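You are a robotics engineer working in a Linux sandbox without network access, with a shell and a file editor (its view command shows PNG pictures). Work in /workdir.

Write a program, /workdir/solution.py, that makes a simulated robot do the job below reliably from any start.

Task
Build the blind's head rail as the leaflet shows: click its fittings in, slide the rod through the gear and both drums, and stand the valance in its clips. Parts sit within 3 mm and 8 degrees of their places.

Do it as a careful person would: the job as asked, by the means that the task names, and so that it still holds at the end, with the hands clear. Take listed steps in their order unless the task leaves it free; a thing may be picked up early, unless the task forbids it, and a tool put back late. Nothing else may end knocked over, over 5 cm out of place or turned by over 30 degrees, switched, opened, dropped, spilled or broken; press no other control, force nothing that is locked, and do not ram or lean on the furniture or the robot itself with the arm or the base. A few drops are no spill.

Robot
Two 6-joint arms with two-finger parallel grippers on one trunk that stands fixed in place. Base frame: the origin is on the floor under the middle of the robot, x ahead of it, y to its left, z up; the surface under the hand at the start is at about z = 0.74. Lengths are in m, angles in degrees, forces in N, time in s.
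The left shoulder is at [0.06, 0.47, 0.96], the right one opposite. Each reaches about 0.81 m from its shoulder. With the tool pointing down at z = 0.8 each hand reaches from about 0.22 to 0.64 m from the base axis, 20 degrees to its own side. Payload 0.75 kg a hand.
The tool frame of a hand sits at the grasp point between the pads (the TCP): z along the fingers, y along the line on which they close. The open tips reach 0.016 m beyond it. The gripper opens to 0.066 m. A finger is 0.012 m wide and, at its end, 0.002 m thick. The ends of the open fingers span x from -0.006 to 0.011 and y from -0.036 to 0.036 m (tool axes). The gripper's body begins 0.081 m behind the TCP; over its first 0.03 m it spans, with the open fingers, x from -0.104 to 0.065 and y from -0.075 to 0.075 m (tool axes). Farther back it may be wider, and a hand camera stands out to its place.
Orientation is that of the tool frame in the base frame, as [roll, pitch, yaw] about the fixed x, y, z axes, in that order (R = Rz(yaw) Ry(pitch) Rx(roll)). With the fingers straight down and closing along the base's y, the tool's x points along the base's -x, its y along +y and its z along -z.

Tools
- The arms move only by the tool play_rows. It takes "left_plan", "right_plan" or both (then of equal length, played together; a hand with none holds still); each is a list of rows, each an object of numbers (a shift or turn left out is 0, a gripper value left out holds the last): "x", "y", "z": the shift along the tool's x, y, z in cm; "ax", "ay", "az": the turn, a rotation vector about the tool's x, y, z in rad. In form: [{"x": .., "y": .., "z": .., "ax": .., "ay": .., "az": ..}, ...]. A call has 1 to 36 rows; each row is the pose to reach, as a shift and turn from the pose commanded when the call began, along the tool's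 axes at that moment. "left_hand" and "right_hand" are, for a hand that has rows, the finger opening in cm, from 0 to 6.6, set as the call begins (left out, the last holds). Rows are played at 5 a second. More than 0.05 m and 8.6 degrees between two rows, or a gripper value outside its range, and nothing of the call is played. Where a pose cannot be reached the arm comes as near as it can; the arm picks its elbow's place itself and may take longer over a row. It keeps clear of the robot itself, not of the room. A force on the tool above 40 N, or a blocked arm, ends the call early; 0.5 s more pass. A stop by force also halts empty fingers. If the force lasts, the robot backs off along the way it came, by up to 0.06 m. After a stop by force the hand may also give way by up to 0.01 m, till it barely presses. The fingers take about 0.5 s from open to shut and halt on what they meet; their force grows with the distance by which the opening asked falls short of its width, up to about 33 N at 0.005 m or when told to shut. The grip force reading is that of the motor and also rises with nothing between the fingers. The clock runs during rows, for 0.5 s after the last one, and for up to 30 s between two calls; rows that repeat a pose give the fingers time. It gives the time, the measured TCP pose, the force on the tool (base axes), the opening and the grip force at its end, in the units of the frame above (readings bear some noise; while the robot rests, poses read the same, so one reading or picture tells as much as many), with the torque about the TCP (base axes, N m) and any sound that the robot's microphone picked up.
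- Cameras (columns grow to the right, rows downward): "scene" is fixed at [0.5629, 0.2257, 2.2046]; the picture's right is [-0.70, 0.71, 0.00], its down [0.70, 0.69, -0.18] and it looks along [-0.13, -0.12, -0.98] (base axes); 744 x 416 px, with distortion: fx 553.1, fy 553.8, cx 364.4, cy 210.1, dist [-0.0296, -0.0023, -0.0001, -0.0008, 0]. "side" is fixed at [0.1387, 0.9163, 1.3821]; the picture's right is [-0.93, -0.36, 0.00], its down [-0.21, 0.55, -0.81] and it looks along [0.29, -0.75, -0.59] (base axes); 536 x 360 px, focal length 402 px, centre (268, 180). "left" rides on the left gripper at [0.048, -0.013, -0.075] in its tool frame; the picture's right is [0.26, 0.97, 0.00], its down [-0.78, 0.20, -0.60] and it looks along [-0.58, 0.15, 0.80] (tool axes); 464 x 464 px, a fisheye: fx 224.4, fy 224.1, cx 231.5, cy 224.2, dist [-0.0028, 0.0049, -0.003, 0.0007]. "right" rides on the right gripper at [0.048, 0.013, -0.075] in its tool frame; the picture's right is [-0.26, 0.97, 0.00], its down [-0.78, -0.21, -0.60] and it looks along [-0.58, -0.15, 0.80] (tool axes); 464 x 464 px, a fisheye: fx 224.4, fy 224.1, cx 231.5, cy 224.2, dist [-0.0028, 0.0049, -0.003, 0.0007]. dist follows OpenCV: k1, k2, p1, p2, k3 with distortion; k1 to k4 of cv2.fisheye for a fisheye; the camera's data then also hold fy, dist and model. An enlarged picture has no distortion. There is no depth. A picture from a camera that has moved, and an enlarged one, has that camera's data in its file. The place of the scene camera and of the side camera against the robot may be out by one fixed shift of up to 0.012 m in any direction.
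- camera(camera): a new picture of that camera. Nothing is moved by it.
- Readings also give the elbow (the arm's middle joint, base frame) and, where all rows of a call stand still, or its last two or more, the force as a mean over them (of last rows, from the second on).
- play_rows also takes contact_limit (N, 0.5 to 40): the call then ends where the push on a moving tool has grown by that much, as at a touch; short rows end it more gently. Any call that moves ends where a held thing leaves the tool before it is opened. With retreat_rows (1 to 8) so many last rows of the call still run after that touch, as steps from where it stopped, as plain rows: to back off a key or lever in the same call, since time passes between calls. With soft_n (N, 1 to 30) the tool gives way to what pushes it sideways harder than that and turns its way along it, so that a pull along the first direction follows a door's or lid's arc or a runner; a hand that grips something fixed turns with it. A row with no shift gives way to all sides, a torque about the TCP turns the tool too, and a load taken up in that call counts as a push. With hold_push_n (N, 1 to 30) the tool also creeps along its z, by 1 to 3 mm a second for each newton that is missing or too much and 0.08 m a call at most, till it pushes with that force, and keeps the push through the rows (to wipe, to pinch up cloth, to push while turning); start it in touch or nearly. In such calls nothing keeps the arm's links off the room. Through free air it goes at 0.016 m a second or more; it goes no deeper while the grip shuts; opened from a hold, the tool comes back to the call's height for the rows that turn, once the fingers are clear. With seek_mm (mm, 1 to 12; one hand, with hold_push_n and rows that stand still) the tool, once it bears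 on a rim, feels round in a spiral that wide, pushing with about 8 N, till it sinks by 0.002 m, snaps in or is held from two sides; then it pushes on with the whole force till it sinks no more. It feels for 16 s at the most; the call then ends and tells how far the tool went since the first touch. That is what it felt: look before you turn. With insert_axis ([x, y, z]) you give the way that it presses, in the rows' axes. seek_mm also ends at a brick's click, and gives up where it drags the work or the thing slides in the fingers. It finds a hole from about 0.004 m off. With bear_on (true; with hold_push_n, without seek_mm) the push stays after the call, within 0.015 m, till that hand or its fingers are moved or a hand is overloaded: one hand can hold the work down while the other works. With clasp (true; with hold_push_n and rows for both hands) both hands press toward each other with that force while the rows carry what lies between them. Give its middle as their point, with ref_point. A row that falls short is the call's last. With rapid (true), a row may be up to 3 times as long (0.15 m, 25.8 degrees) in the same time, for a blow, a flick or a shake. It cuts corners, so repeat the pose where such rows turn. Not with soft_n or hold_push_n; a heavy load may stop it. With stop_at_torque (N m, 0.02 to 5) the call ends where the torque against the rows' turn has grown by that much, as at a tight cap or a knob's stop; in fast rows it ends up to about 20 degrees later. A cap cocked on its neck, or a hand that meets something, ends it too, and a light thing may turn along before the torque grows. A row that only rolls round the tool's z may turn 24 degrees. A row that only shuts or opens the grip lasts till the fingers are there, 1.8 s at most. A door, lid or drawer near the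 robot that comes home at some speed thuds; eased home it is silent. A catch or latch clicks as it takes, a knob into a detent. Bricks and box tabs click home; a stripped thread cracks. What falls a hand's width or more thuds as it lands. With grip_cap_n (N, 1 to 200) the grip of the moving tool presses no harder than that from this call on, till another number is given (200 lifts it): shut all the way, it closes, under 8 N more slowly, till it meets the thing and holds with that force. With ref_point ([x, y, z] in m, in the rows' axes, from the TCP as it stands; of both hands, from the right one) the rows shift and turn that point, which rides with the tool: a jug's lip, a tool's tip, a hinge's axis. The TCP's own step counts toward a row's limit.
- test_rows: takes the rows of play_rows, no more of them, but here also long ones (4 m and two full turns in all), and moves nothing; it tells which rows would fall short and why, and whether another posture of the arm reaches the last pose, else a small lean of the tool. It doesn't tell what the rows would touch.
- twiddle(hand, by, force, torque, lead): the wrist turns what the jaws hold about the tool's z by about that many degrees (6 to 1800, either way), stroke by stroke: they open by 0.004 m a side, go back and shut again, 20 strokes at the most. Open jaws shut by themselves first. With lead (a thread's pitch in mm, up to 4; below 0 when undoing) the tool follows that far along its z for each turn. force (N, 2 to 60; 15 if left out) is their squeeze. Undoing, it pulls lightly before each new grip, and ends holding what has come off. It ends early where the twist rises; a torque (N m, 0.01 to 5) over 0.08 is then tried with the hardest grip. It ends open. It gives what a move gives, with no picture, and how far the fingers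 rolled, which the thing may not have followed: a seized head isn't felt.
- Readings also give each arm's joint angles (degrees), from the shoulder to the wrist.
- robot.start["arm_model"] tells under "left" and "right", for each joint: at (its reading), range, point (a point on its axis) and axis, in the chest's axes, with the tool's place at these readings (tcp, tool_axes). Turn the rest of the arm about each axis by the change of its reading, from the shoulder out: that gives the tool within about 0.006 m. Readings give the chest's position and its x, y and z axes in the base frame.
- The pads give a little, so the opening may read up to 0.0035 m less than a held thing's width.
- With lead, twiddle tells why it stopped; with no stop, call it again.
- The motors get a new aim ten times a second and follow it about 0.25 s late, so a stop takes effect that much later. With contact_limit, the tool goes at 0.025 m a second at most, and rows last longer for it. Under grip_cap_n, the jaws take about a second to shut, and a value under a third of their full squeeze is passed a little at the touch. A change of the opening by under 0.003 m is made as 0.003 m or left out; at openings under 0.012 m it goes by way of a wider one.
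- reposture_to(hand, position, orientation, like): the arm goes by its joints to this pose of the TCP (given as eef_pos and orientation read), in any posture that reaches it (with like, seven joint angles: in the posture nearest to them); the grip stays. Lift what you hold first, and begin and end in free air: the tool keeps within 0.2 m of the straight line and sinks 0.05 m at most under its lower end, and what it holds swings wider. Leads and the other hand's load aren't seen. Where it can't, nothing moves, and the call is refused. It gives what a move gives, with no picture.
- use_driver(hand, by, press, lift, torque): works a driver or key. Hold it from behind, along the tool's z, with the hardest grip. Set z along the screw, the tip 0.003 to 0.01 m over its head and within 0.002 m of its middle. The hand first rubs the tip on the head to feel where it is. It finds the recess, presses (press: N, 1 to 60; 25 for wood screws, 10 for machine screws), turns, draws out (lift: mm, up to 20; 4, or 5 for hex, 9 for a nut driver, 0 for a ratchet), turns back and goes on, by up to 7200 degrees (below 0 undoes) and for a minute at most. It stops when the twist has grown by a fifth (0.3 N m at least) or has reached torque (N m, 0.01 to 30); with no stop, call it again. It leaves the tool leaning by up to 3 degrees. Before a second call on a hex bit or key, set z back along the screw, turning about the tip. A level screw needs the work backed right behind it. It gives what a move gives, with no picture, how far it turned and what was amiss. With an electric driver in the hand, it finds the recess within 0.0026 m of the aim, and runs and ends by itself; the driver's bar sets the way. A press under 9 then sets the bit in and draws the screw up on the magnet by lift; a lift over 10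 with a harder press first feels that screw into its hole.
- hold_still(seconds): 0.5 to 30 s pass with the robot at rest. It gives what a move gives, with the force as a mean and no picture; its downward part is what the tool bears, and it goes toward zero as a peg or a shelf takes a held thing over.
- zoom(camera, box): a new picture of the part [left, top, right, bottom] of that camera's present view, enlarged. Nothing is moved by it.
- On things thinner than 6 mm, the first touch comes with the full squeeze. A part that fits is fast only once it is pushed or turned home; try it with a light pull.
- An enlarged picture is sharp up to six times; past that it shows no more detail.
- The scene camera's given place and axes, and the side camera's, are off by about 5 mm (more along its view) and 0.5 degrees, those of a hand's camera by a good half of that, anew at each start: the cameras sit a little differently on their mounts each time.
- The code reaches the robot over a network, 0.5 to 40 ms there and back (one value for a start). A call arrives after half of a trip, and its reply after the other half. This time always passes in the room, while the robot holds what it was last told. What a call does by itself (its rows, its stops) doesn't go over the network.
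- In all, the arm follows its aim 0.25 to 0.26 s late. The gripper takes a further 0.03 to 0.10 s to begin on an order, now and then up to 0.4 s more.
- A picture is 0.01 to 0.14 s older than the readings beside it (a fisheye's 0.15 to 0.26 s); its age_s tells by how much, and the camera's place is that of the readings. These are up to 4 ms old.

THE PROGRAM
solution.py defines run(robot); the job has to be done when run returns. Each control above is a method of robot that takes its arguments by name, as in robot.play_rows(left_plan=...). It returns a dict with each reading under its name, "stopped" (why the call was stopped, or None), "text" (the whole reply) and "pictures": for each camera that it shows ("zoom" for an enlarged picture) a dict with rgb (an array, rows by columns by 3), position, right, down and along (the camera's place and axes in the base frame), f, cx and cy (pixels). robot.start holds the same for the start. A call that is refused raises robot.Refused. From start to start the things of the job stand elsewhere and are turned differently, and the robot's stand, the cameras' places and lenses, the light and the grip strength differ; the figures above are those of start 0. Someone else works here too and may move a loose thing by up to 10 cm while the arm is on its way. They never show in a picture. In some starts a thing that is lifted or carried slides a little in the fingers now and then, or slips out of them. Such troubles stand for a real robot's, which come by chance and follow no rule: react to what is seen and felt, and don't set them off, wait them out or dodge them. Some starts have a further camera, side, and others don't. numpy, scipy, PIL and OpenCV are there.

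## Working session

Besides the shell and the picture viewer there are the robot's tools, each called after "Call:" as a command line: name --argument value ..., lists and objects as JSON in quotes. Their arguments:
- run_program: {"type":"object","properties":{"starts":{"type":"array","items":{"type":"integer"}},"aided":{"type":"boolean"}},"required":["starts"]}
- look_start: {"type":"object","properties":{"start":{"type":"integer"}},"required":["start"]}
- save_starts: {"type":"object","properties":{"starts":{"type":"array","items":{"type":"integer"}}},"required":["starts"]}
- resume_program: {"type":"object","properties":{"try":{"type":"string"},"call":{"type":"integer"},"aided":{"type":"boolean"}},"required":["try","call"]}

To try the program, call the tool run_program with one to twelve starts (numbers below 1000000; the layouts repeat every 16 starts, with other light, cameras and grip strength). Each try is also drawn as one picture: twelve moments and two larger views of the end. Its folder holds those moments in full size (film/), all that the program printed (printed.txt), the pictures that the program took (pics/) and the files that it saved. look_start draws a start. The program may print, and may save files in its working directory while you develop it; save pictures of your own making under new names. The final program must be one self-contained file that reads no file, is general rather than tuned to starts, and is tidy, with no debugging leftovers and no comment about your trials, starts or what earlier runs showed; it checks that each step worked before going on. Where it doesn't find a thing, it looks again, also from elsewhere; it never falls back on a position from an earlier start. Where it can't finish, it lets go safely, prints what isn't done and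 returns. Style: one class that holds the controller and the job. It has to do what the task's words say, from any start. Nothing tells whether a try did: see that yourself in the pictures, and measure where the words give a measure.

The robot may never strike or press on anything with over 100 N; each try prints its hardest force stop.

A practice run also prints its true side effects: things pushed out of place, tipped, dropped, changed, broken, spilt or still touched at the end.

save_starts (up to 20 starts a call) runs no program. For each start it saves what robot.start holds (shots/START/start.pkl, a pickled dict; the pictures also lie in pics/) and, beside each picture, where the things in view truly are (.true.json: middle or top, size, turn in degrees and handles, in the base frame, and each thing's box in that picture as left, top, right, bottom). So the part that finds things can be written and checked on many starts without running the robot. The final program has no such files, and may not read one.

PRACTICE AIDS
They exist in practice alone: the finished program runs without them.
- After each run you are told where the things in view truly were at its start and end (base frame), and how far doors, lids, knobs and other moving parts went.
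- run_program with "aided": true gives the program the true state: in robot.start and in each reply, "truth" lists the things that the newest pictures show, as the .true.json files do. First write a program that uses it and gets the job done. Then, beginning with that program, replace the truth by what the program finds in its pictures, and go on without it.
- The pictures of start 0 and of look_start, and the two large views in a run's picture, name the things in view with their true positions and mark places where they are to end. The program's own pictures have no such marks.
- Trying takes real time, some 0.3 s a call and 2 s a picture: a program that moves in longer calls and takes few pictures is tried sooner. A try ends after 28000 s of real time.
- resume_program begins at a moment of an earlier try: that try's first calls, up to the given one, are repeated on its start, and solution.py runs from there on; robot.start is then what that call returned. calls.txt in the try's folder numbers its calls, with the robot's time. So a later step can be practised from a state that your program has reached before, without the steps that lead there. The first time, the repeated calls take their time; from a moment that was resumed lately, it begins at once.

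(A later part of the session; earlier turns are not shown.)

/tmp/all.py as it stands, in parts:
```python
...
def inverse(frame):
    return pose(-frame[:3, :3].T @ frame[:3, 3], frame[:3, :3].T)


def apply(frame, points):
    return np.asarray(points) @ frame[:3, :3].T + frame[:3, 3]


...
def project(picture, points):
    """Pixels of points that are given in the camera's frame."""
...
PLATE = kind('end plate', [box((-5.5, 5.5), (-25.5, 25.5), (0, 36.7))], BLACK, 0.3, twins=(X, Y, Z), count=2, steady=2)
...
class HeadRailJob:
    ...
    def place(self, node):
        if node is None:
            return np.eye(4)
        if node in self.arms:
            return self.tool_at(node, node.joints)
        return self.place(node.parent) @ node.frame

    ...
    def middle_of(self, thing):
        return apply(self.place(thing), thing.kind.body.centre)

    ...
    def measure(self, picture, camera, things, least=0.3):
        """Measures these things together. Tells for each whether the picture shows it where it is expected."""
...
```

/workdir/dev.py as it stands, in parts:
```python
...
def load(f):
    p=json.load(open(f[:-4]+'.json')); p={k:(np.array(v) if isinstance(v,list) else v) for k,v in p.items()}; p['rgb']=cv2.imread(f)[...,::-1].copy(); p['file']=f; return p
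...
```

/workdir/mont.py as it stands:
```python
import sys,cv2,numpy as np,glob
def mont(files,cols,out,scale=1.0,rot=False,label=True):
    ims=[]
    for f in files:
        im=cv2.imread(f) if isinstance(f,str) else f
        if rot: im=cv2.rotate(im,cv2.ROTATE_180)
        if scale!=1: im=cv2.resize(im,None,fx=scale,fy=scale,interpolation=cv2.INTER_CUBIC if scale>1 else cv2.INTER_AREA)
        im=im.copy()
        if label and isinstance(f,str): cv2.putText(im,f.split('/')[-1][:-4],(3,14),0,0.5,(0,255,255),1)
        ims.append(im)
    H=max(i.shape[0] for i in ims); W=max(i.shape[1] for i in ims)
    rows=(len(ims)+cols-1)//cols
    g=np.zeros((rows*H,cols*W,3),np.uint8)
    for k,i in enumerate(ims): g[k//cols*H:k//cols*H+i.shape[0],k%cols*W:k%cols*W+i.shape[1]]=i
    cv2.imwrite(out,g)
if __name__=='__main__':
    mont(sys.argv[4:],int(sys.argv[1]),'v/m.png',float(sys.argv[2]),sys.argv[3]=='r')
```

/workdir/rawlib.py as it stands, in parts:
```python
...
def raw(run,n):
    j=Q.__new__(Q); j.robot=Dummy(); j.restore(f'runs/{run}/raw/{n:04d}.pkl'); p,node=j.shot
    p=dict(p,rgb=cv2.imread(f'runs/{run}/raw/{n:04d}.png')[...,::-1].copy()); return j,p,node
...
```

```bash
cd /workdir && cat h6.py rawlib.py ovm.py; ls runs | tail -15; ls runs/024_start50 | head -40; cat runs/024_start50/printed.txt | head -40
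```

```text
from rawlib import *
T={49:[((277,-297),101,'?'),((583,-188),9,'ok')],50:[((358,128),96,'ok'),((642,-85),7,'FAIL')],52:[((422,-102),-8,'FAIL')],53:[((407,-254),144,'ok'),((507,-182),145,'ok')],56:[((392,-70),6,'ok'),((276,-299),165,'ok')],58:[((344,-112),37,'FAIL')]}
for s,l in T.items():
    j=ck(f'024_start{s}','s8')
    for p,yaw,res in l:
        t=min([t for t in j.things if t.kind is PLATE],key=lambda t:np.linalg.norm(j.middle_of(t)[:2]/MM-p)); F=j.place(t)
        print(s,res,'true yaw',yaw,'model z yaw',round(math.atan2(F[1,2],F[0,2])/DEG),'x up',F[2,0].round())
from dev import *
exec(open('/workdir/dbg.py').read())
class Dummy: t=0; n=0
class Q(J):
    save_pics=False
    def log(s,*a):
        if getattr(s,'verbose',0): print(*a)
def raw(run,n):
    j=Q.__new__(Q); j.robot=Dummy(); j.restore(f'runs/{run}/raw/{n:04d}.pkl'); p,node=j.shot
    p=dict(p,rgb=cv2.imread(f'runs/{run}/raw/{n:04d}.png')[...,::-1].copy()); return j,p,node
def ck(run,name):
    j=Q.__new__(Q); j.robot=Dummy(); j.restore(f'runs/{run}/ck_{name}.pkl'); return j
np.set_printoptions(precision=2,suppress=True,linewidth=200)
import sys,cv2
from mont import mont
run=sys.argv[1]; size=int(sys.argv[2]); cols=int(sys.argv[3]); ims=[]
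for n in sys.argv[4:]:
    crop=n.endswith('c'); n=n.rstrip('c')
    im=cv2.imread(f'runs/{run}/raw/{int(n[1:]):04d}.png' if n[0]=='r' else f'runs/{run}/ov/{int(n):03d}.jpg')
    if crop: h,w=im.shape[:2]; im=im[h//4:3*h//4,w//4:3*w//4]
    im=cv2.resize(im,(size,size*im.shape[0]//im.shape[1]),interpolation=cv2.INTER_AREA if im.shape[1]>size else cv2.INTER_CUBIC); cv2.putText(im,n,(3,14),0,0.5,(0,255,255),1); ims.append(im)
mont(ims,cols,'v/m.png')
023_start45
023_start46
023_start47
024_start48
024_start49
024_start50
024_start51
024_start52
024_start53
024_start54
024_start55
024_start56
024_start57
024_start58
024_start59
calls.log
calls.txt
ck_prep.pkl
ck_s0.pkl
ck_s1.pkl
ck_s2.pkl
ck_s3.pkl
ck_s4.pkl
ck_s5.pkl
ck_s6.pkl
ck_s7.pkl
ck_s8.pkl
ck_s9.pkl
film
film.png
log.txt
ov
pics
printed.txt
raw
solution.py
While fitting the cord lock: the cord lock is not where it was.
While fitting the right end plate: the end plate does not go in.
While fitting the right end plate: the fingers missed the end plate.
While fitting the right end plate: the end plate is not where it was.
While fitting the right end plate: the end plate is not where it was.
While fitting the right end plate: the end plate is not where it was.
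While fitting the right end plate: the end plate is not where it was.
While fitting the right end plate: the end plate is not where it was.
While fitting the right end plate: the end plate is not where it was.
```

View /workdir/v/leaf.png

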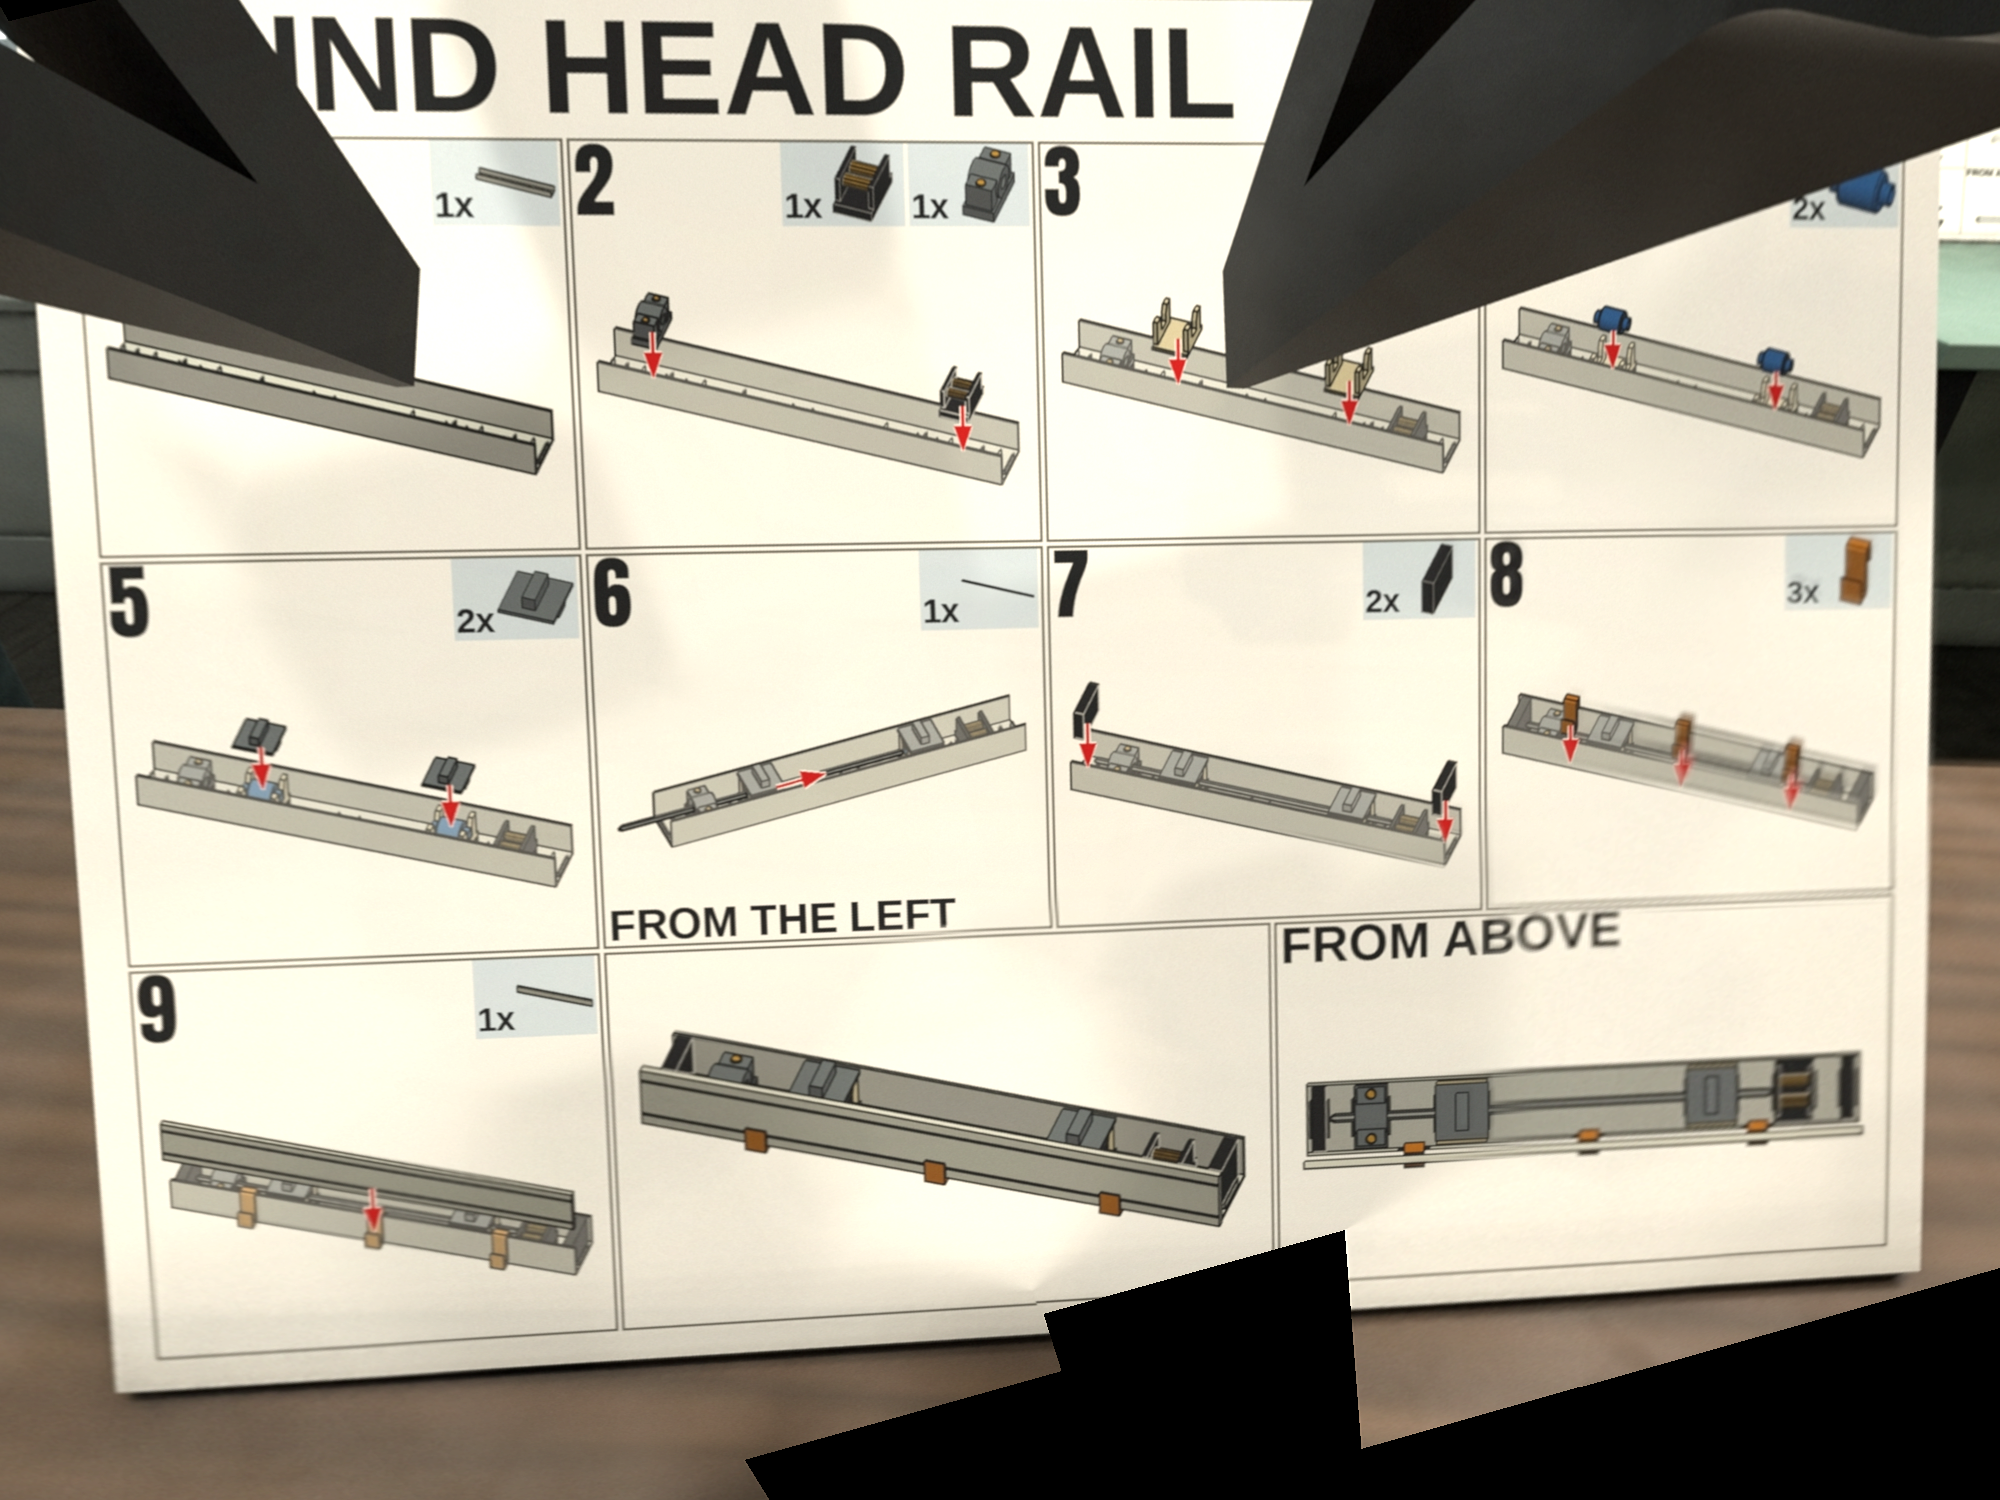

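```bash
cd /workdir && for s in 50 52 53 56 58; do echo == $s; grep -A3 "PICK plat" runs/024_start$s/log.txt | grep -v "sink\|^--" | cut -c1-150 | head -16; done; python3 - <<'E'
import json,glob
for s in range(16):
    fs=glob.glob(f'/workdir/shots/{s}/**/*scene*.true.json',recursive=True)
    if fs:
        d=json.load(open(fs[0]))
        d=d if isinstance(d,list) else d.get('things',d)
        print(s,[ {k:v for k,v in t.items() if k not in('box',)} for t in d if 'plate' in t.get('name','')])
E
```

```text
== 50
 795.6 c378 PICK plat left w51 o66 tw0 legs2 cost3.7 [355.2 128.9 745.5] z [-0.5  5.  -8.7]
 805.5 c380   look88 plat76[-0.   0.1 -0.7] boar66[ 0.1  0.2 -0.8] clip77
 815.6 c387   fingers 0.0 -> 49.8
 835.0 c395 PICK plat left w11 o27 tw0 legs1 cost0.3 [400.  100.  758.3] z [ -0.   0. -10.]
 840.2 c397   look91 plat64[ 2.2 -1.7 -0.4] rail78[-1.   0.3 -0.5] boar75
 845.4 c400   fingers 0.0 -> 9.9
 871.2 c416 PICK plat right w51 o66 tw0 legs3 cost8.9 [639.3 -85.2 745.5] z [ 6.   0.8 -7.9]
 890.7 c420   look97 plat85[-1.3 -0.1 -1. ] vala85[-2.2  0.  -1.4]
 900.9 c427   fingers 0.0 -> 49.8
 929.2 c436 PICK plat left w51 o66 tw0 legs2 cost4.0 [400.  -50.  745.5] z [ 0.9 -4.9 -8.7]
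 949.9 c441   look100 plat77[-2.3  1.4 -1. ]
 959.7 c448   fingers 0.0 -> 49.8
 986.1 c460 PICK plat left w11 o27 tw0 legs1 cost0.9 [350.   40.  758.3] z [ 3.8 -0.7 -9.2]
 994.8 c463   look103 plat65[1.9 1.2 1.1] rail51[0.3 1.6 1.2] boar82 clip79
1000.2 c466   fingers 0.0 -> 9.9
1134.6 c565 PICK plat left w51 o66 tw0 legs3 cost5.4 [249.4 507.6 745.5] z [-1.3  0.  -9.9]
== 52
 779.5 c388 PICK plat right w51 o66 tw0 legs3 cost4.9 [ 420.4 -102.4  745.6] z [  0.  -0. -10.]
 804.2 c392   SHIFT plat  [-3.5  0.5 -0.   0.  -0.  -0.5]
 804.2 c392   look98 plat65[-0.   0.  -0.1] rail65[-1.   2.2  0.5]
 837.2 c407 PICK plat right w51 o66 tw0 legs2 cost3.4 [ 400.  -110.   745.5] z [ 4.7 -1.7 -8.7]
 845.6 c410   look101 plat85[1.4 0.3 0.7] rail67[ 1.6 -0.8  0.8]
 852.1 c414   fingers 0.0 -> 49.9
 870.8 c422 PICK plat left w11 o27 tw0 legs1 cost0.3 [360.   20.  758.3] z [ -0.  -0. -10.]
 890.8 c427   look104 plat61[1.2 0.4 0.2] boar78[ 0.9 -0.2  0.2]
 898.3 c432   fingers 0.0 -> 10.1
1045.5 c535 PICK plat left w51 o66 tw0 legs2 cost3.3 [250.6 627.8 745.5] z [-5.   0.  -8.7]
1061.0 c537   look117 plat29[0. 0. 0.]
1061.0 c537 TROUBLE the end plate is not where it was
1063.8 c539 INSPECT plat [250.6 627.8 740. ]
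1066.7 c544 PICK plat left w51 o66 tw0 legs2 cost3.3 [140.3 768.3 745.5] z [-3.9 -3.2 -8.7]
1077.0 c546   look119 plat6[0. 0. 0.]
1077.0 c546 TROUBLE the end plate is not where it was
== 53
 707.0 c343 PICK plat right w51 o66 tw0 legs2 cost3.4 [ 403.5 -258.5  745.5] z [-4.   2.9 -8.7]
 726.4 c346   look87 plat88[-2.3  0.8 -0.5]
 733.2 c350   fingers 0.0 -> 49.9
 753.3 c358 PICK plat left w11 o27 tw0 legs1 cost0.4 [260.   60.  758.3] z [ -0.  -0. -10.]
 774.8 c363   look90 plat41[-1.4 -0.   0. ] clip63[-1.2  0.9 -0.1] boar75
 782.9 c369   fingers 0.0 -> 10.1
 811.2 c385 PICK plat right w51 o66 tw0 legs2 cost4.2 [ 503.8 -186.   745.5] z [-4.1  2.9 -8.7]
 827.3 c388   SHIFT plat  [-0.   1.2 -0.   0.  -0.   0.1]
 827.3 c388   look96 plat85[0.  0.  0.2] clip67[-0.4  1.4  0.4]
 852.8 c399 PICK plat left w11 o27 tw0 legs1 cost0.0 [260.   60.  758.3] z [-1.3 -0.2 -9.9]
 874.0 c404   look99 plat33[-0.8  0.7  0.5] clip68[ 0.  -0.4  0.5] boar80 rail84
 879.1 c407   fingers 0.0 -> 10.1
== 56
 850.6 c390 PICK plat right w51 o66 tw0 legs2 cost3.6 [393.2 -70.3 745.5] z [ 6.1  0.6 -7.9]
 873.5 c395   look90 plat67[0.5 0.9 1.1] rail58[0.1 1.  1.4] cove53 lock56
 878.8 c398   fingers 0.0 -> 49.9
 899.7 c407 PICK plat left w11 o27 tw0 legs1 cost0.5 [350.  -60.  758.3] z [-0.  -2.6 -9.7]
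 922.0 c412   look93 plat56[ 1.4  0.8 -1.1] rail80[ 0.3  1.2 -0.8] boar61 lock29
 927.2 c415   fingers 0.0 -> 9.9
 955.6 c433 PICK plat right w51 o66 tw0 legs2 cost3.0 [ 276.1 -299.4  745.5] z [-4.8  1.3 -8.7]
 972.7 c436   look99 plat71[-1.  -0.3  0.7]
 979.7 c440   fingers 0.0 -> 49.9
1002.0 c448 PICK plat right w11 o27 tw0 legs1 cost-0.0 [300.  -70.  758.3] z [  0.  -0. -10.]
1009.0 c450   look102 plat59[1.  0.4 0. ] rail76[1.  0.  0.3]
1014.5 c453   fingers 0.0 -> 9.9
== 58
 900.5 c431 PICK plat right w51 o66 tw0 legs3 cost5.0 [ 344.1 -114.   745.6] z [  0.   0. -10.]
 922.8 c436   look99 plat75[ 0.4 -1.4  1.9] plat73[ 0.5 -1.7  2. ]
 927.8 c439   fingers 0.0 -> 49.7
 947.6 c450 PICK plat left w51 o66 tw0 legs2 cost3.5 [370.  -60.  745.5] z [ 0.9 -4.9 -8.7]
 969.2 c455   look102 plat78[-0.4 -2.5 -0.2] boar72[-1.3 -0.4 -0.2]
 974.3 c458   fingers 0.0 -> 49.7
 991.4 c466 PICK plat left w11 o27 tw0 legs1 cost0.4 [550.  380.  758.3] z [ -0.  -0. -10.]
 996.5 c468   look105 plat62[-1.   0.1 -0.3] boar75[-0.   0.  -0.2]
1001.1 c471   fingers 0.0 -> 9.9
1131.5 c566 PICK plat left w11 o27 tw0 legs1 cost0.4 [549.1 380.  758.3] z [  0.  -0. -10.]
1145.2 c568   look116 plat63[ 4.   0.2 -0.7] boar74[ 2.3 -0.6 -1. ]
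1153.4 c574   fingers 0.0 -> 9.9
1284.3 c669 PICK plat left w11 o27 tw0 legs1 cost0.4 [551.1 380.5 758.3] z [  0.  -0. -10.]
1298.5 c671   look127 plat71[ 3.3  0.7 -0.8] boar75[ 1.3 -0.5 -0.8]
1303.2 c674   fingers 0.0 -> 9.9
1429.4 c765 PICK plat left w11 o27 tw0 legs1 cost0.4 [553.5 381.5 758.3] z [  0.  -0. -10.]
0 [{'name': 'end plate', 'centre': [0.493, -0.199, 0.745], 'size': [0.011, 0.051, 0.037], 'yaw': 130.0, 'tilt': 90, 'foot_top_z': [0.74, 0.751]}, {'name': 'end plate', 'centre': [0.307, -0.063, 0.745], 'size': [0.011, 0.051, 0.037], 'yaw': 61.0, 'tilt': 90, 'foot_top_z': [0.74, 0.751]}]
1 [{'name': 'end plate', 'centre': [0.277, -0.297, 0.745], 'size': [0.011, 0.051, 0.037], 'yaw': 101.0, 'tilt': 90, 'foot_top_z': [0.74, 0.751]}, {'name': 'end plate', 'centre': [0.583, -0.188, 0.745], 'size': [0.011, 0.051, 0.037], 'yaw': 9.0, 'tilt': 90, 'foot_top_z': [0.74, 0.751]}]
2 [{'name': 'end plate', 'centre': [0.642, -0.085, 0.745], 'size': [0.011, 0.051, 0.037], 'yaw': 7.0, 'tilt': 90, 'foot_top_z': [0.74, 0.751]}, {'name': 'end plate', 'centre': [0.358, 0.128, 0.745], 'size': [0.011, 0.051, 0.037], 'yaw': 96.0, 'tilt': 90, 'foot_top_z': [0.74, 0.751]}]
3 [{'name': 'end plate', 'centre': [0.583, -0.171, 0.745], 'size': [0.011, 0.051, 0.037], 'yaw': 156.0, 'tilt': 90, 'foot_top_z': [0.74, 0.751]}, {'name': 'end plate', 'centre': [0.263, -0.229, 0.745], 'size': [0.011, 0.051, 0.037], 'yaw': -150.0, 'tilt': 90, 'foot_top_z': [0.74, 0.751]}]
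4 [{'name': 'end plate', 'centre': [0.422, -0.102, 0.745], 'size': [0.011, 0.051, 0.037], 'yaw': -8.0, 'tilt': 90, 'foot_top_z': [0.74, 0.751]}, {'name': 'end plate', 'centre': [0.511, -0.221, 0.745], 'size': [0.011, 0.051, 0.037], 'yaw': -6.0, 'tilt': 90, 'foot_top_z': [0.74, 0.751]}]
5 [{'name': 'end plate', 'centre': [0.407, -0.254, 0.745], 'size': [0.011, 0.051, 0.037], 'yaw': 144.0, 'tilt': 90, 'foot_top_z': [0.74, 0.751]}, {'name': 'end plate', 'centre': [0.507, -0.182, 0.745], 'size': [0.011, 0.051, 0.037], 'yaw': 145.0, 'tilt': 90, 'foot_top_z': [0.74, 0.751]}]
6 [{'name': 'end plate', 'centre': [0.444, -0.105, 0.745], 'size': [0.011, 0.051, 0.037], 'yaw': 166.0, 'tilt': 90, 'foot_top_z': [0.74, 0.751]}, {'name': 'end plate', 'centre': [0.334, -0.108, 0.745], 'size': [0.011, 0.051, 0.037], 'yaw': -19.0, 'tilt': 90, 'foot_top_z': [0.74, 0.751]}]
7 [{'name': 'end plate', 'centre': [0.425, -0.077, 0.745], 'size': [0.011, 0.051, 0.037], 'yaw': -170.0, 'tilt': 90, 'foot_top_z': [0.74, 0.751]}, {'name': 'end plate', 'centre': [0.251, -0.099, 0.745], 'size': [0.011, 0.051, 0.037], 'yaw': 127.0, 'tilt': 90, 'foot_top_z': [0.74, 0.751]}]
8 [{'name': 'end plate', 'centre': [0.392, -0.07, 0.745], 'size': [0.011, 0.051, 0.037], 'yaw': 6.0, 'tilt': 90, 'foot_top_z': [0.74, 0.751]}, {'name': 'end plate', 'centre': [0.276, -0.299, 0.745], 'size': [0.011, 0.051, 0.037], 'yaw': 165.0, 'tilt': 90, 'foot_top_z': [0.74, 0.751]}]
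9 [{'name': 'end plate', 'centre': [0.456, -0.314, 0.745], 'size': [0.011, 0.051, 0.037], 'yaw': 157.0, 'tilt': 90, 'foot_top_z': [0.74, 0.751]}, {'name': 'end plate', 'centre': [0.499, -0.135, 0.745], 'size': [0.011, 0.051, 0.037], 'yaw': 8.0, 'tilt': 90, 'foot_top_z': [0.74, 0.751]}]
10 [{'name': 'end plate', 'centre': [0.339, -0.235, 0.745], 'size': [0.011, 0.051, 0.037], 'yaw': -136.0, 'tilt': 90, 'foot_top_z': [0.74, 0.751]}, {'name': 'end plate', 'centre': [0.344, -0.112, 0.745], 'size': [0.011, 0.051, 0.037], 'yaw': 37.0, 'tilt': 90, 'foot_top_z': [0.74, 0.751]}]
11 [{'name': 'end plate', 'centre': [0.304, 0.097, 0.745], 'size': [0.011, 0.051, 0.037], 'yaw': 103.0, 'tilt': 90, 'foot_top_z': [0.74, 0.751]}, {'name': 'end plate', 'centre': [0.389, -0.261, 0.745], 'size': [0.011, 0.051, 0.037], 'yaw': -139.0, 'tilt': 90, 'foot_top_z': [0.74, 0.751]}]
12 [{'name': 'end plate', 'centre': [0.554, -0.086, 0.745], 'size': [0.011, 0.051, 0.037], 'yaw': -126.0, 'tilt': 90, 'foot_top_z': [0.74, 0.751]}, {'name': 'end plate', 'centre': [0.39, -0.142, 0.745], 'size': [0.011, 0.051, 0.037], 'yaw': -131.0, 'tilt': 90, 'foot_top_z': [0.74, 0.751]}]
13 [{'name': 'end plate', 'centre': [0.294, -0.161, 0.745], 'size': [0.011, 0.051, 0.037], 'yaw': 156.0, 'tilt': 90, 'foot_top_z': [0.74, 0.751]}, {'name': 'end plate', 'centre': [0.266, -0.01, 0.745], 'size': [0.011, 0.051, 0.037], 'yaw': -99.0, 'tilt': 90, 'foot_top_z': [0.74, 0.751]}]
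14 [{'name': 'end plate', 'centre': [0.505, -0.324, 0.745], 'size': [0.011, 0.051, 0.037], 'yaw': -153.0, 'tilt': 90, 'foot_top_z': [0.74, 0.751]}, {'name': 'end plate', 'centre': [0.283, -0.199, 0.745], 'size': [0.011, 0.051, 0.037], 'yaw': -172.0, 'tilt': 90, 'foot_top_z': [0.74, 0.751]}]
15 [{'name': 'end plate', 'centre': [0.34, -0.125, 0.745], 'size': [0.011, 0.051, 0.037], 'yaw': 166.0, 'tilt': 90, 'foot_top_z': [0.74, 0.751]}, {'name': 'end plate', 'centre': [0.321, -0.207, 0.745], 'size': [0.011, 0.051, 0.037], 'yaw': -78.0, 'tilt': 90, 'foot_top_z': [0.74, 0.751]}]
```

```bash
cd /workdir && cat > h7.py <<'E'
from rawlib import *
from mont import mont
ims=[]
for s,n,flip in [(50,380,0),(50,420,1),(52,392,1),(52,410,1),(53,346,0),(53,388,0),(56,395,0),(56,436,0),(58,436,1),(58,455,1),(50,397,0),(52,427,1),(53,363,0),(56,412,0),(58,468,1),(56,450,0)]:
    j,p,cam=raw(f'024_start{s}',n)
    C=inverse(j.place(cam))
    t=min([t for t in j.things if t.kind is PLATE],key=lambda t:np.linalg.norm(project(p,apply(C,j.middle_of(t)))-232))
    j.measure(p,cam,[t]); F=inverse(j.place(cam))@j.place(t)
    c=project(p,apply(F,PLATE.body.centre)); top=project(p,apply(F,(0,0,0.0367*(1-flip))))
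    r=int(0.04*p['f']/np.linalg.norm(F[:3,3]))
    im=cv2.getRectSubPix(p['rgb'][...,::-1].copy(),(2*r,2*r),tuple(map(float,c)))
    k=400/(2*r); im=cv2.resize(im,(400,400),interpolation=cv2.INTER_CUBIC)
    im=(255*(im/255.)**0.6).astype(np.uint8)
    u,v=(top-c)*k*1.45+200; cv2.circle(im,(int(u),int(v)),4,(0,0,255),-1); cv2.putText(im,f'{s} {n}',(3,14),0,0.5,(0,255,255),1)
    ims.append(im)
mont(ims,4,'v/m.png')
E
python3 h7.py
```

```text
(no output)
```

View /workdir/v/m.png

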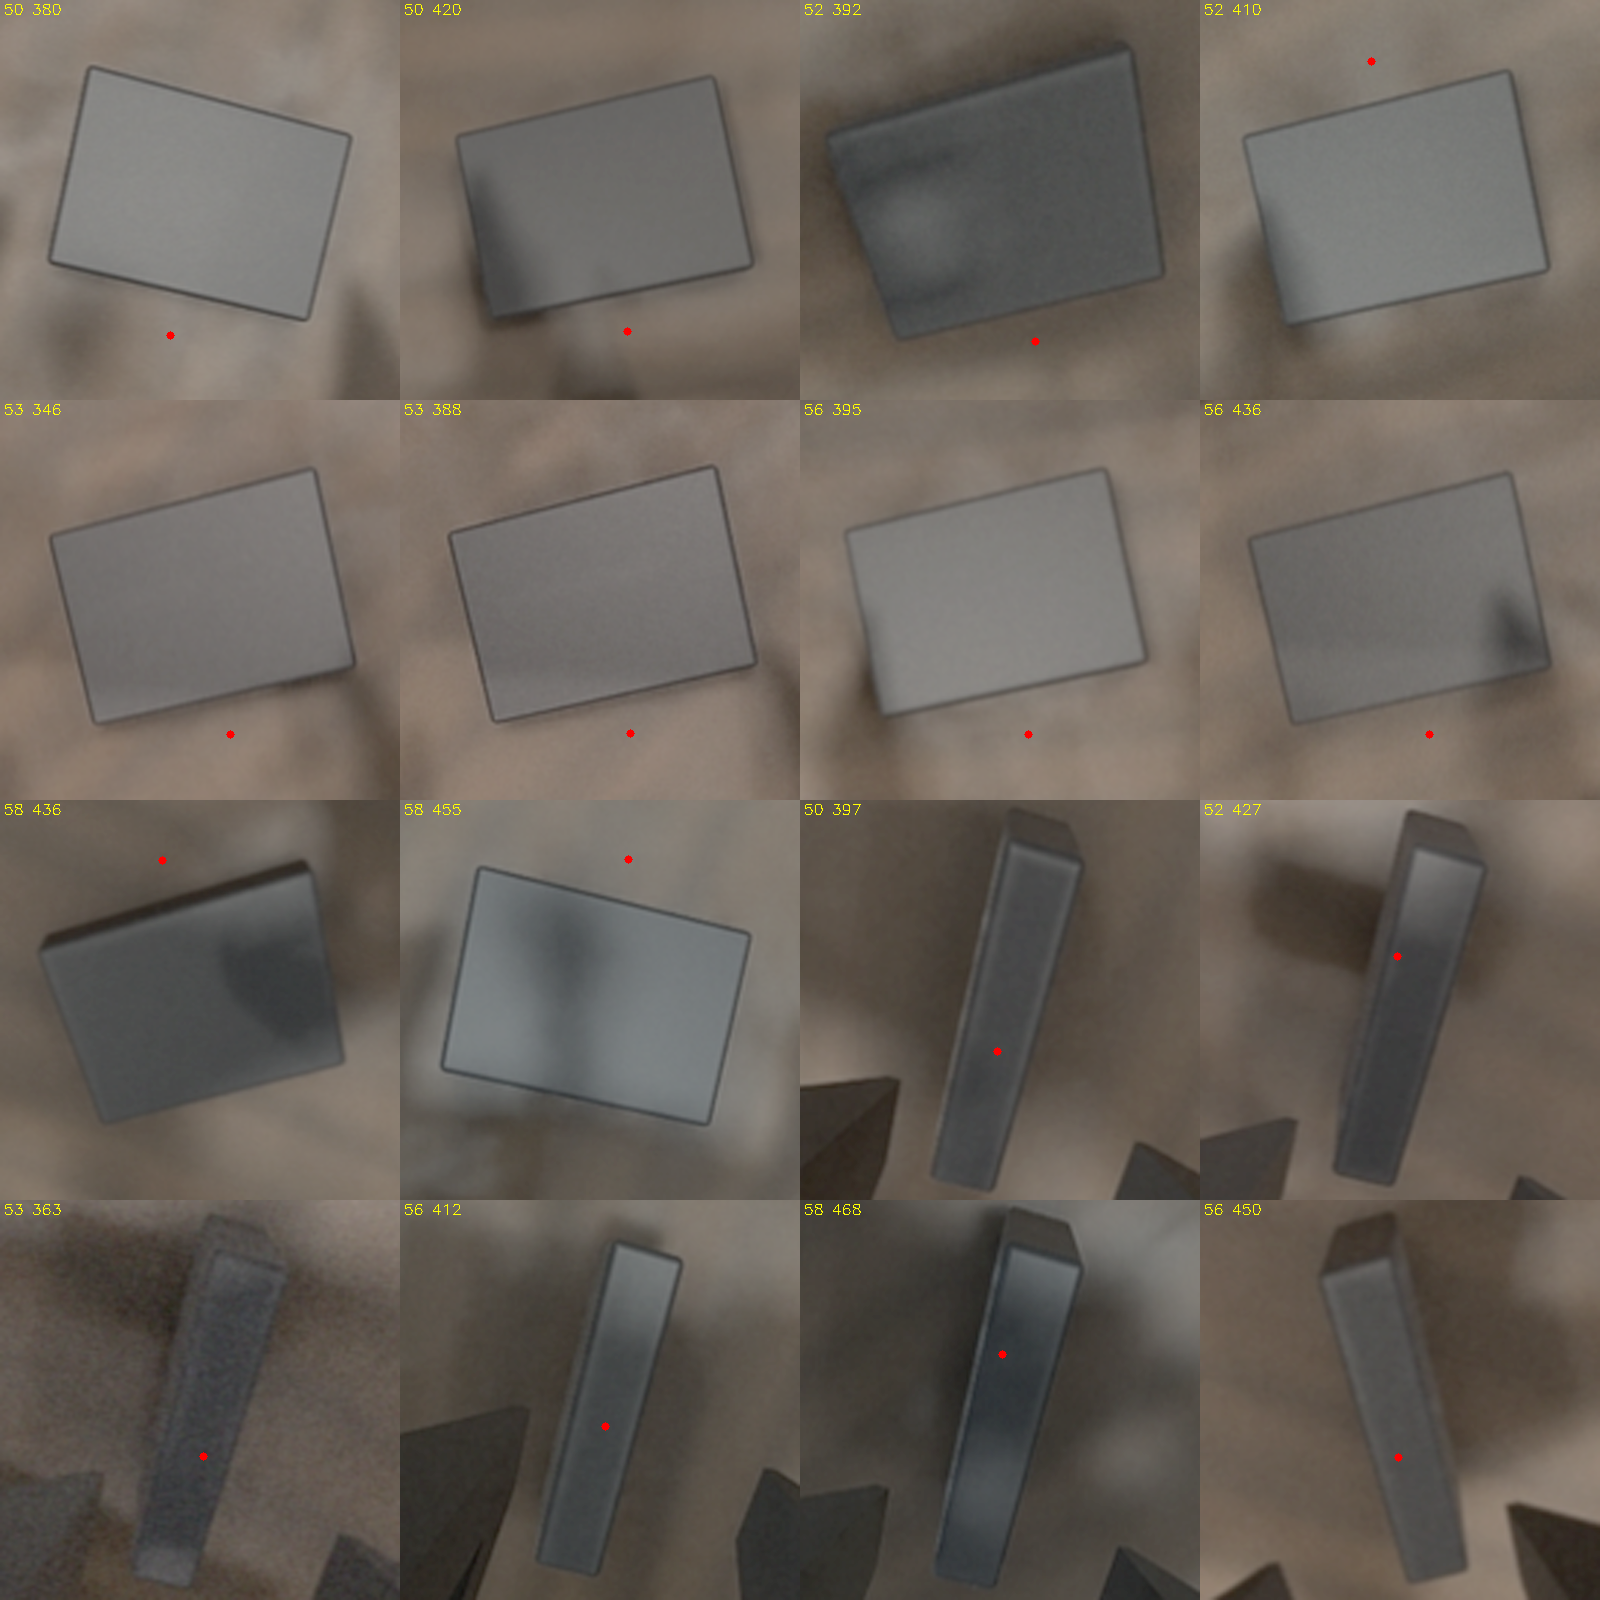

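```bash
cd /workdir && for s in 49 51 54 57 59 53; do echo == $s; sed -n '/CHECKPOINT s7/,/CHECKPOINT s8/p' runs/024_start$s/log.txt | grep "slide\|watched\|PULL\|CHECK\|PICK\|SHIFT\|TROUBLE" | cut -c1-110 | head -34; done
```

```text
== 49
 668.0 c304 CHECKPOINT s7 rail [438.   77.3 740.3]
 668.0 c304 PICK rod left w6 o16 tw0 legs1 cost0.0 [499.6 118.6 758.1] z [  0.   -0.9 -10. ]
 700.0 c318   SHIFT rod held [ 0.2 -0.1  2.9  0.2 -1.8  0.3]
 718.5 c323   slide -200 [-199.2   -3.1   22.6] [-0.5 -0.3 -0.2]
 719.9 c324   slide -195 [-194.7   -0.4   22.6] [-0.3  0.2 -0.1]
 719.9 c326   watched [-194.9   -0.3   19.2]
 722.2 c327   slide -189 [-188.7    2.3   24. ] [-0.1 -0.3  0.2]
 724.5 c328   slide -173 [-173.8   -0.2   22.3] [-0.2 -0.1  0.2]
 724.5 c330   watched [-174.5    0.4   22.1]
 728.0 c331   slide -130 [-130.4    0.8   23.8] [0.1 0.1 0.1]
 728.0 c333   watched [-130.7    0.7   22.2]
 730.6 c334   slide -124 [-125.5    0.5   23.2] [0.  0.4 0.1]
 733.0 c335   slide -108 [-107.8    0.4   21.6] [-0.   0.3  0.2]
 733.0 c337   watched [-107.1    0.4   22.4]
 738.4 c338   slide -5 [-8.1 -0.7 21.6] [-0.2  0.2  0.4]
 738.4 c340   watched [-7.8 -1.  21.2]
 743.2 c342 PULL -7.8
 756.6 c346 TROUBLE the tilt rod is not where it was
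 768.8 c360 PULL -7.8
 793.1 c367   slide 82 [80.6 -1.1 23.1] [-0.4  0.1  0.3]
 793.1 c368   watched [81.3 -1.9 22.4]
 798.3 c370 PULL 81.3
 808.6 c377   slide 70 [72.  -0.9 23.5] [ 0.3 -0.1 -0.3]
 808.6 c378   watched [72.  -1.  23.6]
 810.6 c379   slide 76 [74.5  0.1 23.4] [-0.3  0.1  0.2]
 812.9 c380   slide 92 [90.4  1.  23.6] [-0.4  0.2  0.3]
 812.9 c381   watched [90.   1.  23.7]
 816.7 c382   slide 153 [152.7  -0.1  24. ] [-0.4  0.3  0.1]
 816.7 c383   watched [153.    0.1  24.1]
 825.4 c387 CHECKPOINT s8 rail [436.9  42.9 740.1]
== 51
 603.3 c275 CHECKPOINT s7 rail [422.2  60.2 740.3]
 603.3 c275 PICK rod left w6 o16 tw0 legs1 cost0.1 [481.5  60.  758.2] z [ 0.1 -1.7 -9.8]
 634.5 c288   SHIFT rod held [ 0.4 -0.1  2.8  0.3 -1.8  0.4]
 655.1 c294   slide -200 [-200.2   -1.9   22.1] [-0.9 -0.2 -0.1]
 656.4 c295   slide -195 [-194.7   -0.8   23.6] [-1.2 -0.2  0. ]
 656.4 c297   watched [-195.6   -0.9   20.9]
 658.9 c298   slide -189 [-188.9   -0.3   22.6] [-1.2  0.2 -0.1]
 661.2 c299   slide -173 [-171.9    0.3   23.5] [-1.3 -0.1  0.2]
 661.2 c301   watched [-172.8    0.5   22.9]
 664.7 c302   slide -130 [-131.2    1.2   23.1] [-1.2  0.1  0.2]
 664.7 c304   watched [-132.6    1.4   21.4]
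 667.2 c305   slide -124 [-124.2    1.    21.9] [-1.1  0.4  0.2]
 669.5 c306   slide -108 [-110.     1.8   23. ] [-0.8  0.5  0.3]
 669.5 c308   watched [-114.     0.5   22.7]
 672.2 c309   slide -130 [-128.8   -1.3   23. ] [-0.7  0.1 -0.2]
 672.2 c310   SHIFT rail  [-0.7 -5.9  0.   0.   0.   0. ]
 672.2 c311   watched [-135.1    0.    23.1]
 675.0 c312   slide -124 [-124.     2.4   23.9] [-0.4  0.3  0.2]
 677.4 c313   slide -108 [-108.     1.9   22.4] [-0.4  0.3  0.3]
 677.4 c315   watched [-103.6    0.8   22.3]
 682.8 c316   slide -5 [-8.5  1.  20.9] [-0.6  0.5  0.4]
 682.8 c318   watched [-9.2  1.1 21.1]
 687.5 c320 PULL -9.2
 701.1 c324 TROUBLE the tilt rod is not where it was
 713.6 c339 PULL -9.2
 728.2 c342 TROUBLE the tilt rod is not where it was
 741.0 c357 PULL -9.2
 756.2 c360 TROUBLE the tilt rod is not where it was
 768.9 c375 PULL -9.2
 784.5 c378 TROUBLE the tilt rod is not where it was
 797.2 c393 PULL -9.2
 812.2 c396 TROUBLE the tilt rod is not where it was
 824.9 c411 PULL -9.2
 840.2 c414 TROUBLE the tilt rod is not where it was
== 54
 694.6 c331 CHECKPOINT s7 rail [524.6  24.9 740.1]
 694.6 c331 PICK rod left w6 o22 tw0 legs1 cost0.9 [592.1 136.8 758.7] z [ 2.5 -1.8 -9.5]
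 738.5 c346   slide -200 [-200.    -0.8   22.6] [-15.7  -0.4  -0. ]
 739.9 c347   slide -195 [-193.3   -1.3   22.2] [-16.    0.1  -0.1]
 739.9 c349   watched [-191.    -2.6   20.5]
 742.2 c350   slide -189 [-189.2   -0.2   23.5] [-15.9   0.1   0. ]
 744.5 c351   slide -173 [-172.7   -0.4   23.8] [-15.7   0.1  -0.1]
 744.5 c353   watched [-172.6   -0.5   23.3]
 748.0 c354   slide -130 [-129.3   -1.4   23. ] [-15.6   0.   -0.4]
 748.0 c356   watched [-130.4   -0.9   22.7]
 750.9 c357   slide -124 [-123.9   -1.1   22.9] [-15.7   0.   -0.1]
 753.2 c358   slide -108 [-107.3   -0.1   22.4] [-15.9   0.1  -0.1]
 753.2 c360   watched [-107.9    0.1   24.2]
 758.9 c361   slide -5 [-4.7 -0.3 23.1] [-16.    0.1   0.1]
 758.9 c363   watched [-4.6 -0.1 22.5]
 763.7 c365 PULL -4.6
 791.0 c377   slide 85 [83.5  1.3 25. ] [0.6 0.2 0.2]
 791.0 c378   watched [81.5 -0.1 26.2]
 795.2 c380 PULL 81.5
 810.1 c390   slide 70 [72.   1.1 23.3] [ 0.7  0.1 -0.2]
 810.1 c391   watched [70.9 -1.7 22.4]
 812.3 c392   slide 76 [75.1  2.1 24.5] [ 0.5 -0.1  0.5]
 814.6 c393   slide 92 [92.4  0.5 24. ] [0.4 0.2 0.1]
 814.6 c394   watched [92.3  0.4 24. ]
 818.4 c395   slide 154 [152.7   3.2  23.8] [0.4 0.2 0.3]
 818.4 c396   watched [150.3   1.3  23.4]
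 827.2 c400 PULL 150.3
 841.5 c409   slide 153 [152.    4.5  24.3] [ 0.3 -0.1  0.4]
 841.5 c410   SHIFT rod held [ 0.6 -0.   1.7 -0.5  2.9 -0.2]
 841.5 c410   watched [150.3   4.2  12.8]
 849.4 c414 PULL 150.3
 864.7 c424   slide 154 [151.2   3.7  23.9] [0.6 0.1 0.3]
 864.7 c425   SHIFT rod held [ 0.5 -0.1  1.  -0.2  2.4 -0.1]
 864.7 c425   watched [149.8   3.3  15.2]
== 57
 603.1 c318 CHECKPOINT s7 rail [416.6 109.3 740.2]
 603.1 c318 PICK rod left w6 o22 tw0 legs1 cost-0.0 [493.6 155.8 758.2] z [  0.1   0.  -10. ]
 630.8 c328   SHIFT rod held [-0.1 -0.2  2.7  0.1 -3.1  0.5]
 651.1 c334   slide -200 [-199.1   -1.1   22.8] [-0.2 -0.1 -0. ]
 652.4 c335   slide -195 [-195.2    0.8   23.4] [ 0.2 -0.3 -0. ]
 652.4 c337   SHIFT rod held [ 0.1  0.  -1.8 -0.1  2.2 -0. ]
 652.4 c337   watched [-194.6    1.1   18.5]
 654.8 c338   slide -189 [-188.4   -0.    23.9] [0.4 0.1 0. ]
 657.1 c339   slide -173 [-174.     0.1   24. ] [ 0.4  0.1 -0.1]
 657.1 c341   watched [-174.8    1.1   22.6]
 660.5 c342   slide -130 [-130.4    1.8   24.2] [0.7 0.2 0.3]
 660.5 c344   watched [-133.7    1.5   21.8]
 663.3 c345   slide -124 [-124.8    0.8   23.2] [0.3 0.4 0.2]
 665.6 c346   slide -108 [-108.7    1.4   23.6] [ 0.2 -0.1  0.3]
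 665.6 c348   watched [-110.3    1.1   23. ]
 671.1 c349   slide -4 [-6.4  0.3 21.5] [-0.4  0.3  0.4]
 671.1 c351   watched [-2.4  1.  21.6]
 675.7 c353 PULL -2.4
 698.8 c361   slide 87 [86.9  0.6 24.4] [-0.1  0.1  0.2]
 698.8 c362   SHIFT rod held [-0.2  1.2 12.1  0.5 -4.2  0.4]
 698.8 c362   watched [85.7  0.8 25. ]
 703.0 c364 PULL 85.7
 717.3 c374   slide 70 [71.9 -1.4 23.3] [ 0.2 -0.2 -0.3]
 717.3 c375   watched [72.  -2.5 22.9]
 719.3 c376   slide 76 [74.5 -0.1 22.6] [-0.2  0.2  0.1]
 721.6 c377   slide 92 [90.   0.7 22.9] [-0.3  0.2  0.2]
 721.6 c378   watched [90.   1.1 22.5]
 725.4 c379   slide 153 [150.3   1.1  21.8] [-0.7  0.4  0.1]
 725.4 c380   watched [150.5   0.9  22.1]
 734.1 c384 PULL 149.5
 746.8 c391   slide 153 [150.4   1.   22.5] [-0.4  0.2  0.2]
 746.8 c392   watched [150.6   1.1  22.6]
 755.6 c396 PULL 149.6
 766.7 c402   slide 154 [149.8   1.   22.8] [-0.2  0.3  0.2]
== 59
 774.2 c346 CHECKPOINT s7 rail [514.8  37.7 740.1]
 774.2 c346 PICK rod left w6 o22 tw0 legs1 cost1.0 [591.1 110.2 758.6] z [ 2.5 -2.6 -9.3]
 819.5 c361   slide -200 [-200.4   -0.7   21.7] [-15.8   0.1   0. ]
 820.9 c362   slide -195 [-195.9   -1.2   21.6] [-15.8   0.1  -0.1]
 820.9 c364   watched [-194.1   -0.5   23.3]
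 823.3 c365   slide -189 [-189.7    0.4   23.4] [-15.7  -0.3  -0.1]
 825.6 c366   slide -173 [-173.7   -0.    22. ] [-15.9   0.1  -0. ]
 825.6 c368   watched [-173.2    0.2   22.3]
 829.3 c369   slide -130 [-131.6    0.7   22.9] [-15.7   0.1   0.2]
 829.3 c370   SHIFT rail  [-0.5 -2.5  0.   0.   0.   0.1]
 829.3 c371   watched [-132.4    1.2   21.8]
 832.1 c372   slide -124 [-124.8    0.1   22.3] [-15.6   0.2  -0.1]
 834.4 c373   slide -108 [-111.1    0.4   22.2] [-15.4   0.3   0.2]
 834.4 c375   watched [-110.4    0.4   23.2]
 840.4 c376   slide -6 [-7.6 -0.2 22. ] [-15.8   0.2   0.2]
 840.4 c378   watched [-8.2 -0.2 22.6]
 845.7 c380 PULL -8.2
 870.2 c389   slide 82 [81.5  0.5 23.6] [-0.   0.1  0. ]
 870.2 c390   watched [80.8 -1.1 22.3]
 875.5 c392 PULL 80.8
 887.2 c400   slide 70 [74.3 -2.8 24.2] [-0.2 -0.3 -0.3]
 887.2 c401   watched [74.4 -2.9 24.7]
 889.0 c402   slide 76 [75.6  0.4 23.8] [-0.8 -0.   0. ]
 891.4 c403   slide 92 [91.3 -1.6 25.5] [-0.8  0.1 -0.3]
 891.4 c404   watched [92.  -0.6 25.7]
 895.2 c405   slide 154 [151.3   0.4  24.3] [-0.8  0.2 -0.1]
 895.2 c406   watched [149.8  -0.4  24.6]
 903.6 c410 PULL 149.3
 917.8 c419   slide 153 [151.1   0.2  23. ] [-1.   0.1  0.1]
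 917.8 c420   watched [149.5   0.2  22.3]
 926.2 c424 PULL 149.2
 940.4 c433   slide 153 [149.9   1.4  22.6] [-0.2  0.3  0.2]
 940.4 c434   watched [149.1   0.8  22.6]
 948.8 c438 PULL 148.9
== 53
 566.0 c269 CHECKPOINT s7 rail [415.6 261.3 740.2]
 566.0 c269 PICK rod left w6 o22 tw0 legs1 cost-0.0 [485.1 153.4 758.9] z [  0.  -0. -10.]
 600.3 c281   slide -200 [-200.4    1.    22. ] [ 0.5 -0.2  0.2]
 601.6 c282   slide -195 [-195.8    0.1   21.2] [ 0.5 -0.1  0.3]
 601.6 c284   watched [-193.7   -1.    19.9]
 604.0 c285   slide -189 [-188.5    0.7   22.3] [ 0.4 -0.1  0.3]
 606.4 c286   slide -173 [-173.5    0.4   22. ] [ 0.3 -0.   0.3]
 606.4 c288   watched [-173.     0.7   22.5]
 609.7 c289   slide -130 [-131.     0.1   21.9] [ 0.5 -0.   0.3]
 609.7 c291   watched [-131.3    1.1   22.6]
 612.1 c292   slide -124 [-124.3    0.4   22.4] [0.5 0.1 0.5]
 614.4 c293   slide -108 [-109.     0.7   22.4] [ 0.5 -0.   0.6]
 614.4 c295   watched [-109.     0.9   22.8]
 619.9 c296   slide -4 [-4.7 -1.4 22.3] [0.3 0.  0.1]
 619.9 c298   watched [-7.9 -1.6 23.3]
 624.7 c300 PULL -7.9
 648.2 c308   slide 82 [80.8 -0.5 23.2] [0.1 0.1 0.2]
 648.2 c309   watched [79.7  0.3 23.7]
 652.6 c311 PULL 79.7
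 666.2 c321   slide 70 [72.9 -1.3 23.7] [ 0.3 -0.1 -0.5]
 666.2 c322   watched [73.2 -2.6 22.8]
 668.0 c323   slide 76 [76.4  0.4 23.3] [0.8 0.2 0.3]
 670.4 c324   slide 92 [92.2 -0.  22.5] [0.5 0.2 0.1]
 670.4 c325   SHIFT rod held [-0.1 -0.1 -3.6 -0.   1.1 -0.1]
 670.4 c325   watched [91.4 -0.2 22.2]
 674.2 c326   slide 153 [150.9   1.2  25.4] [0.6 0.1 0.3]
 674.2 c327   watched [151.1   0.6  24.5]
 683.6 c331 PULL 150.4
 697.1 c338   slide 154 [151.4   1.8  23.2] [0.2 0.4 0.3]
 697.1 c339   watched [151.1   1.3  22.9]
 707.0 c343 CHECKPOINT s8 rail [415.4 260.7 740.2]
```

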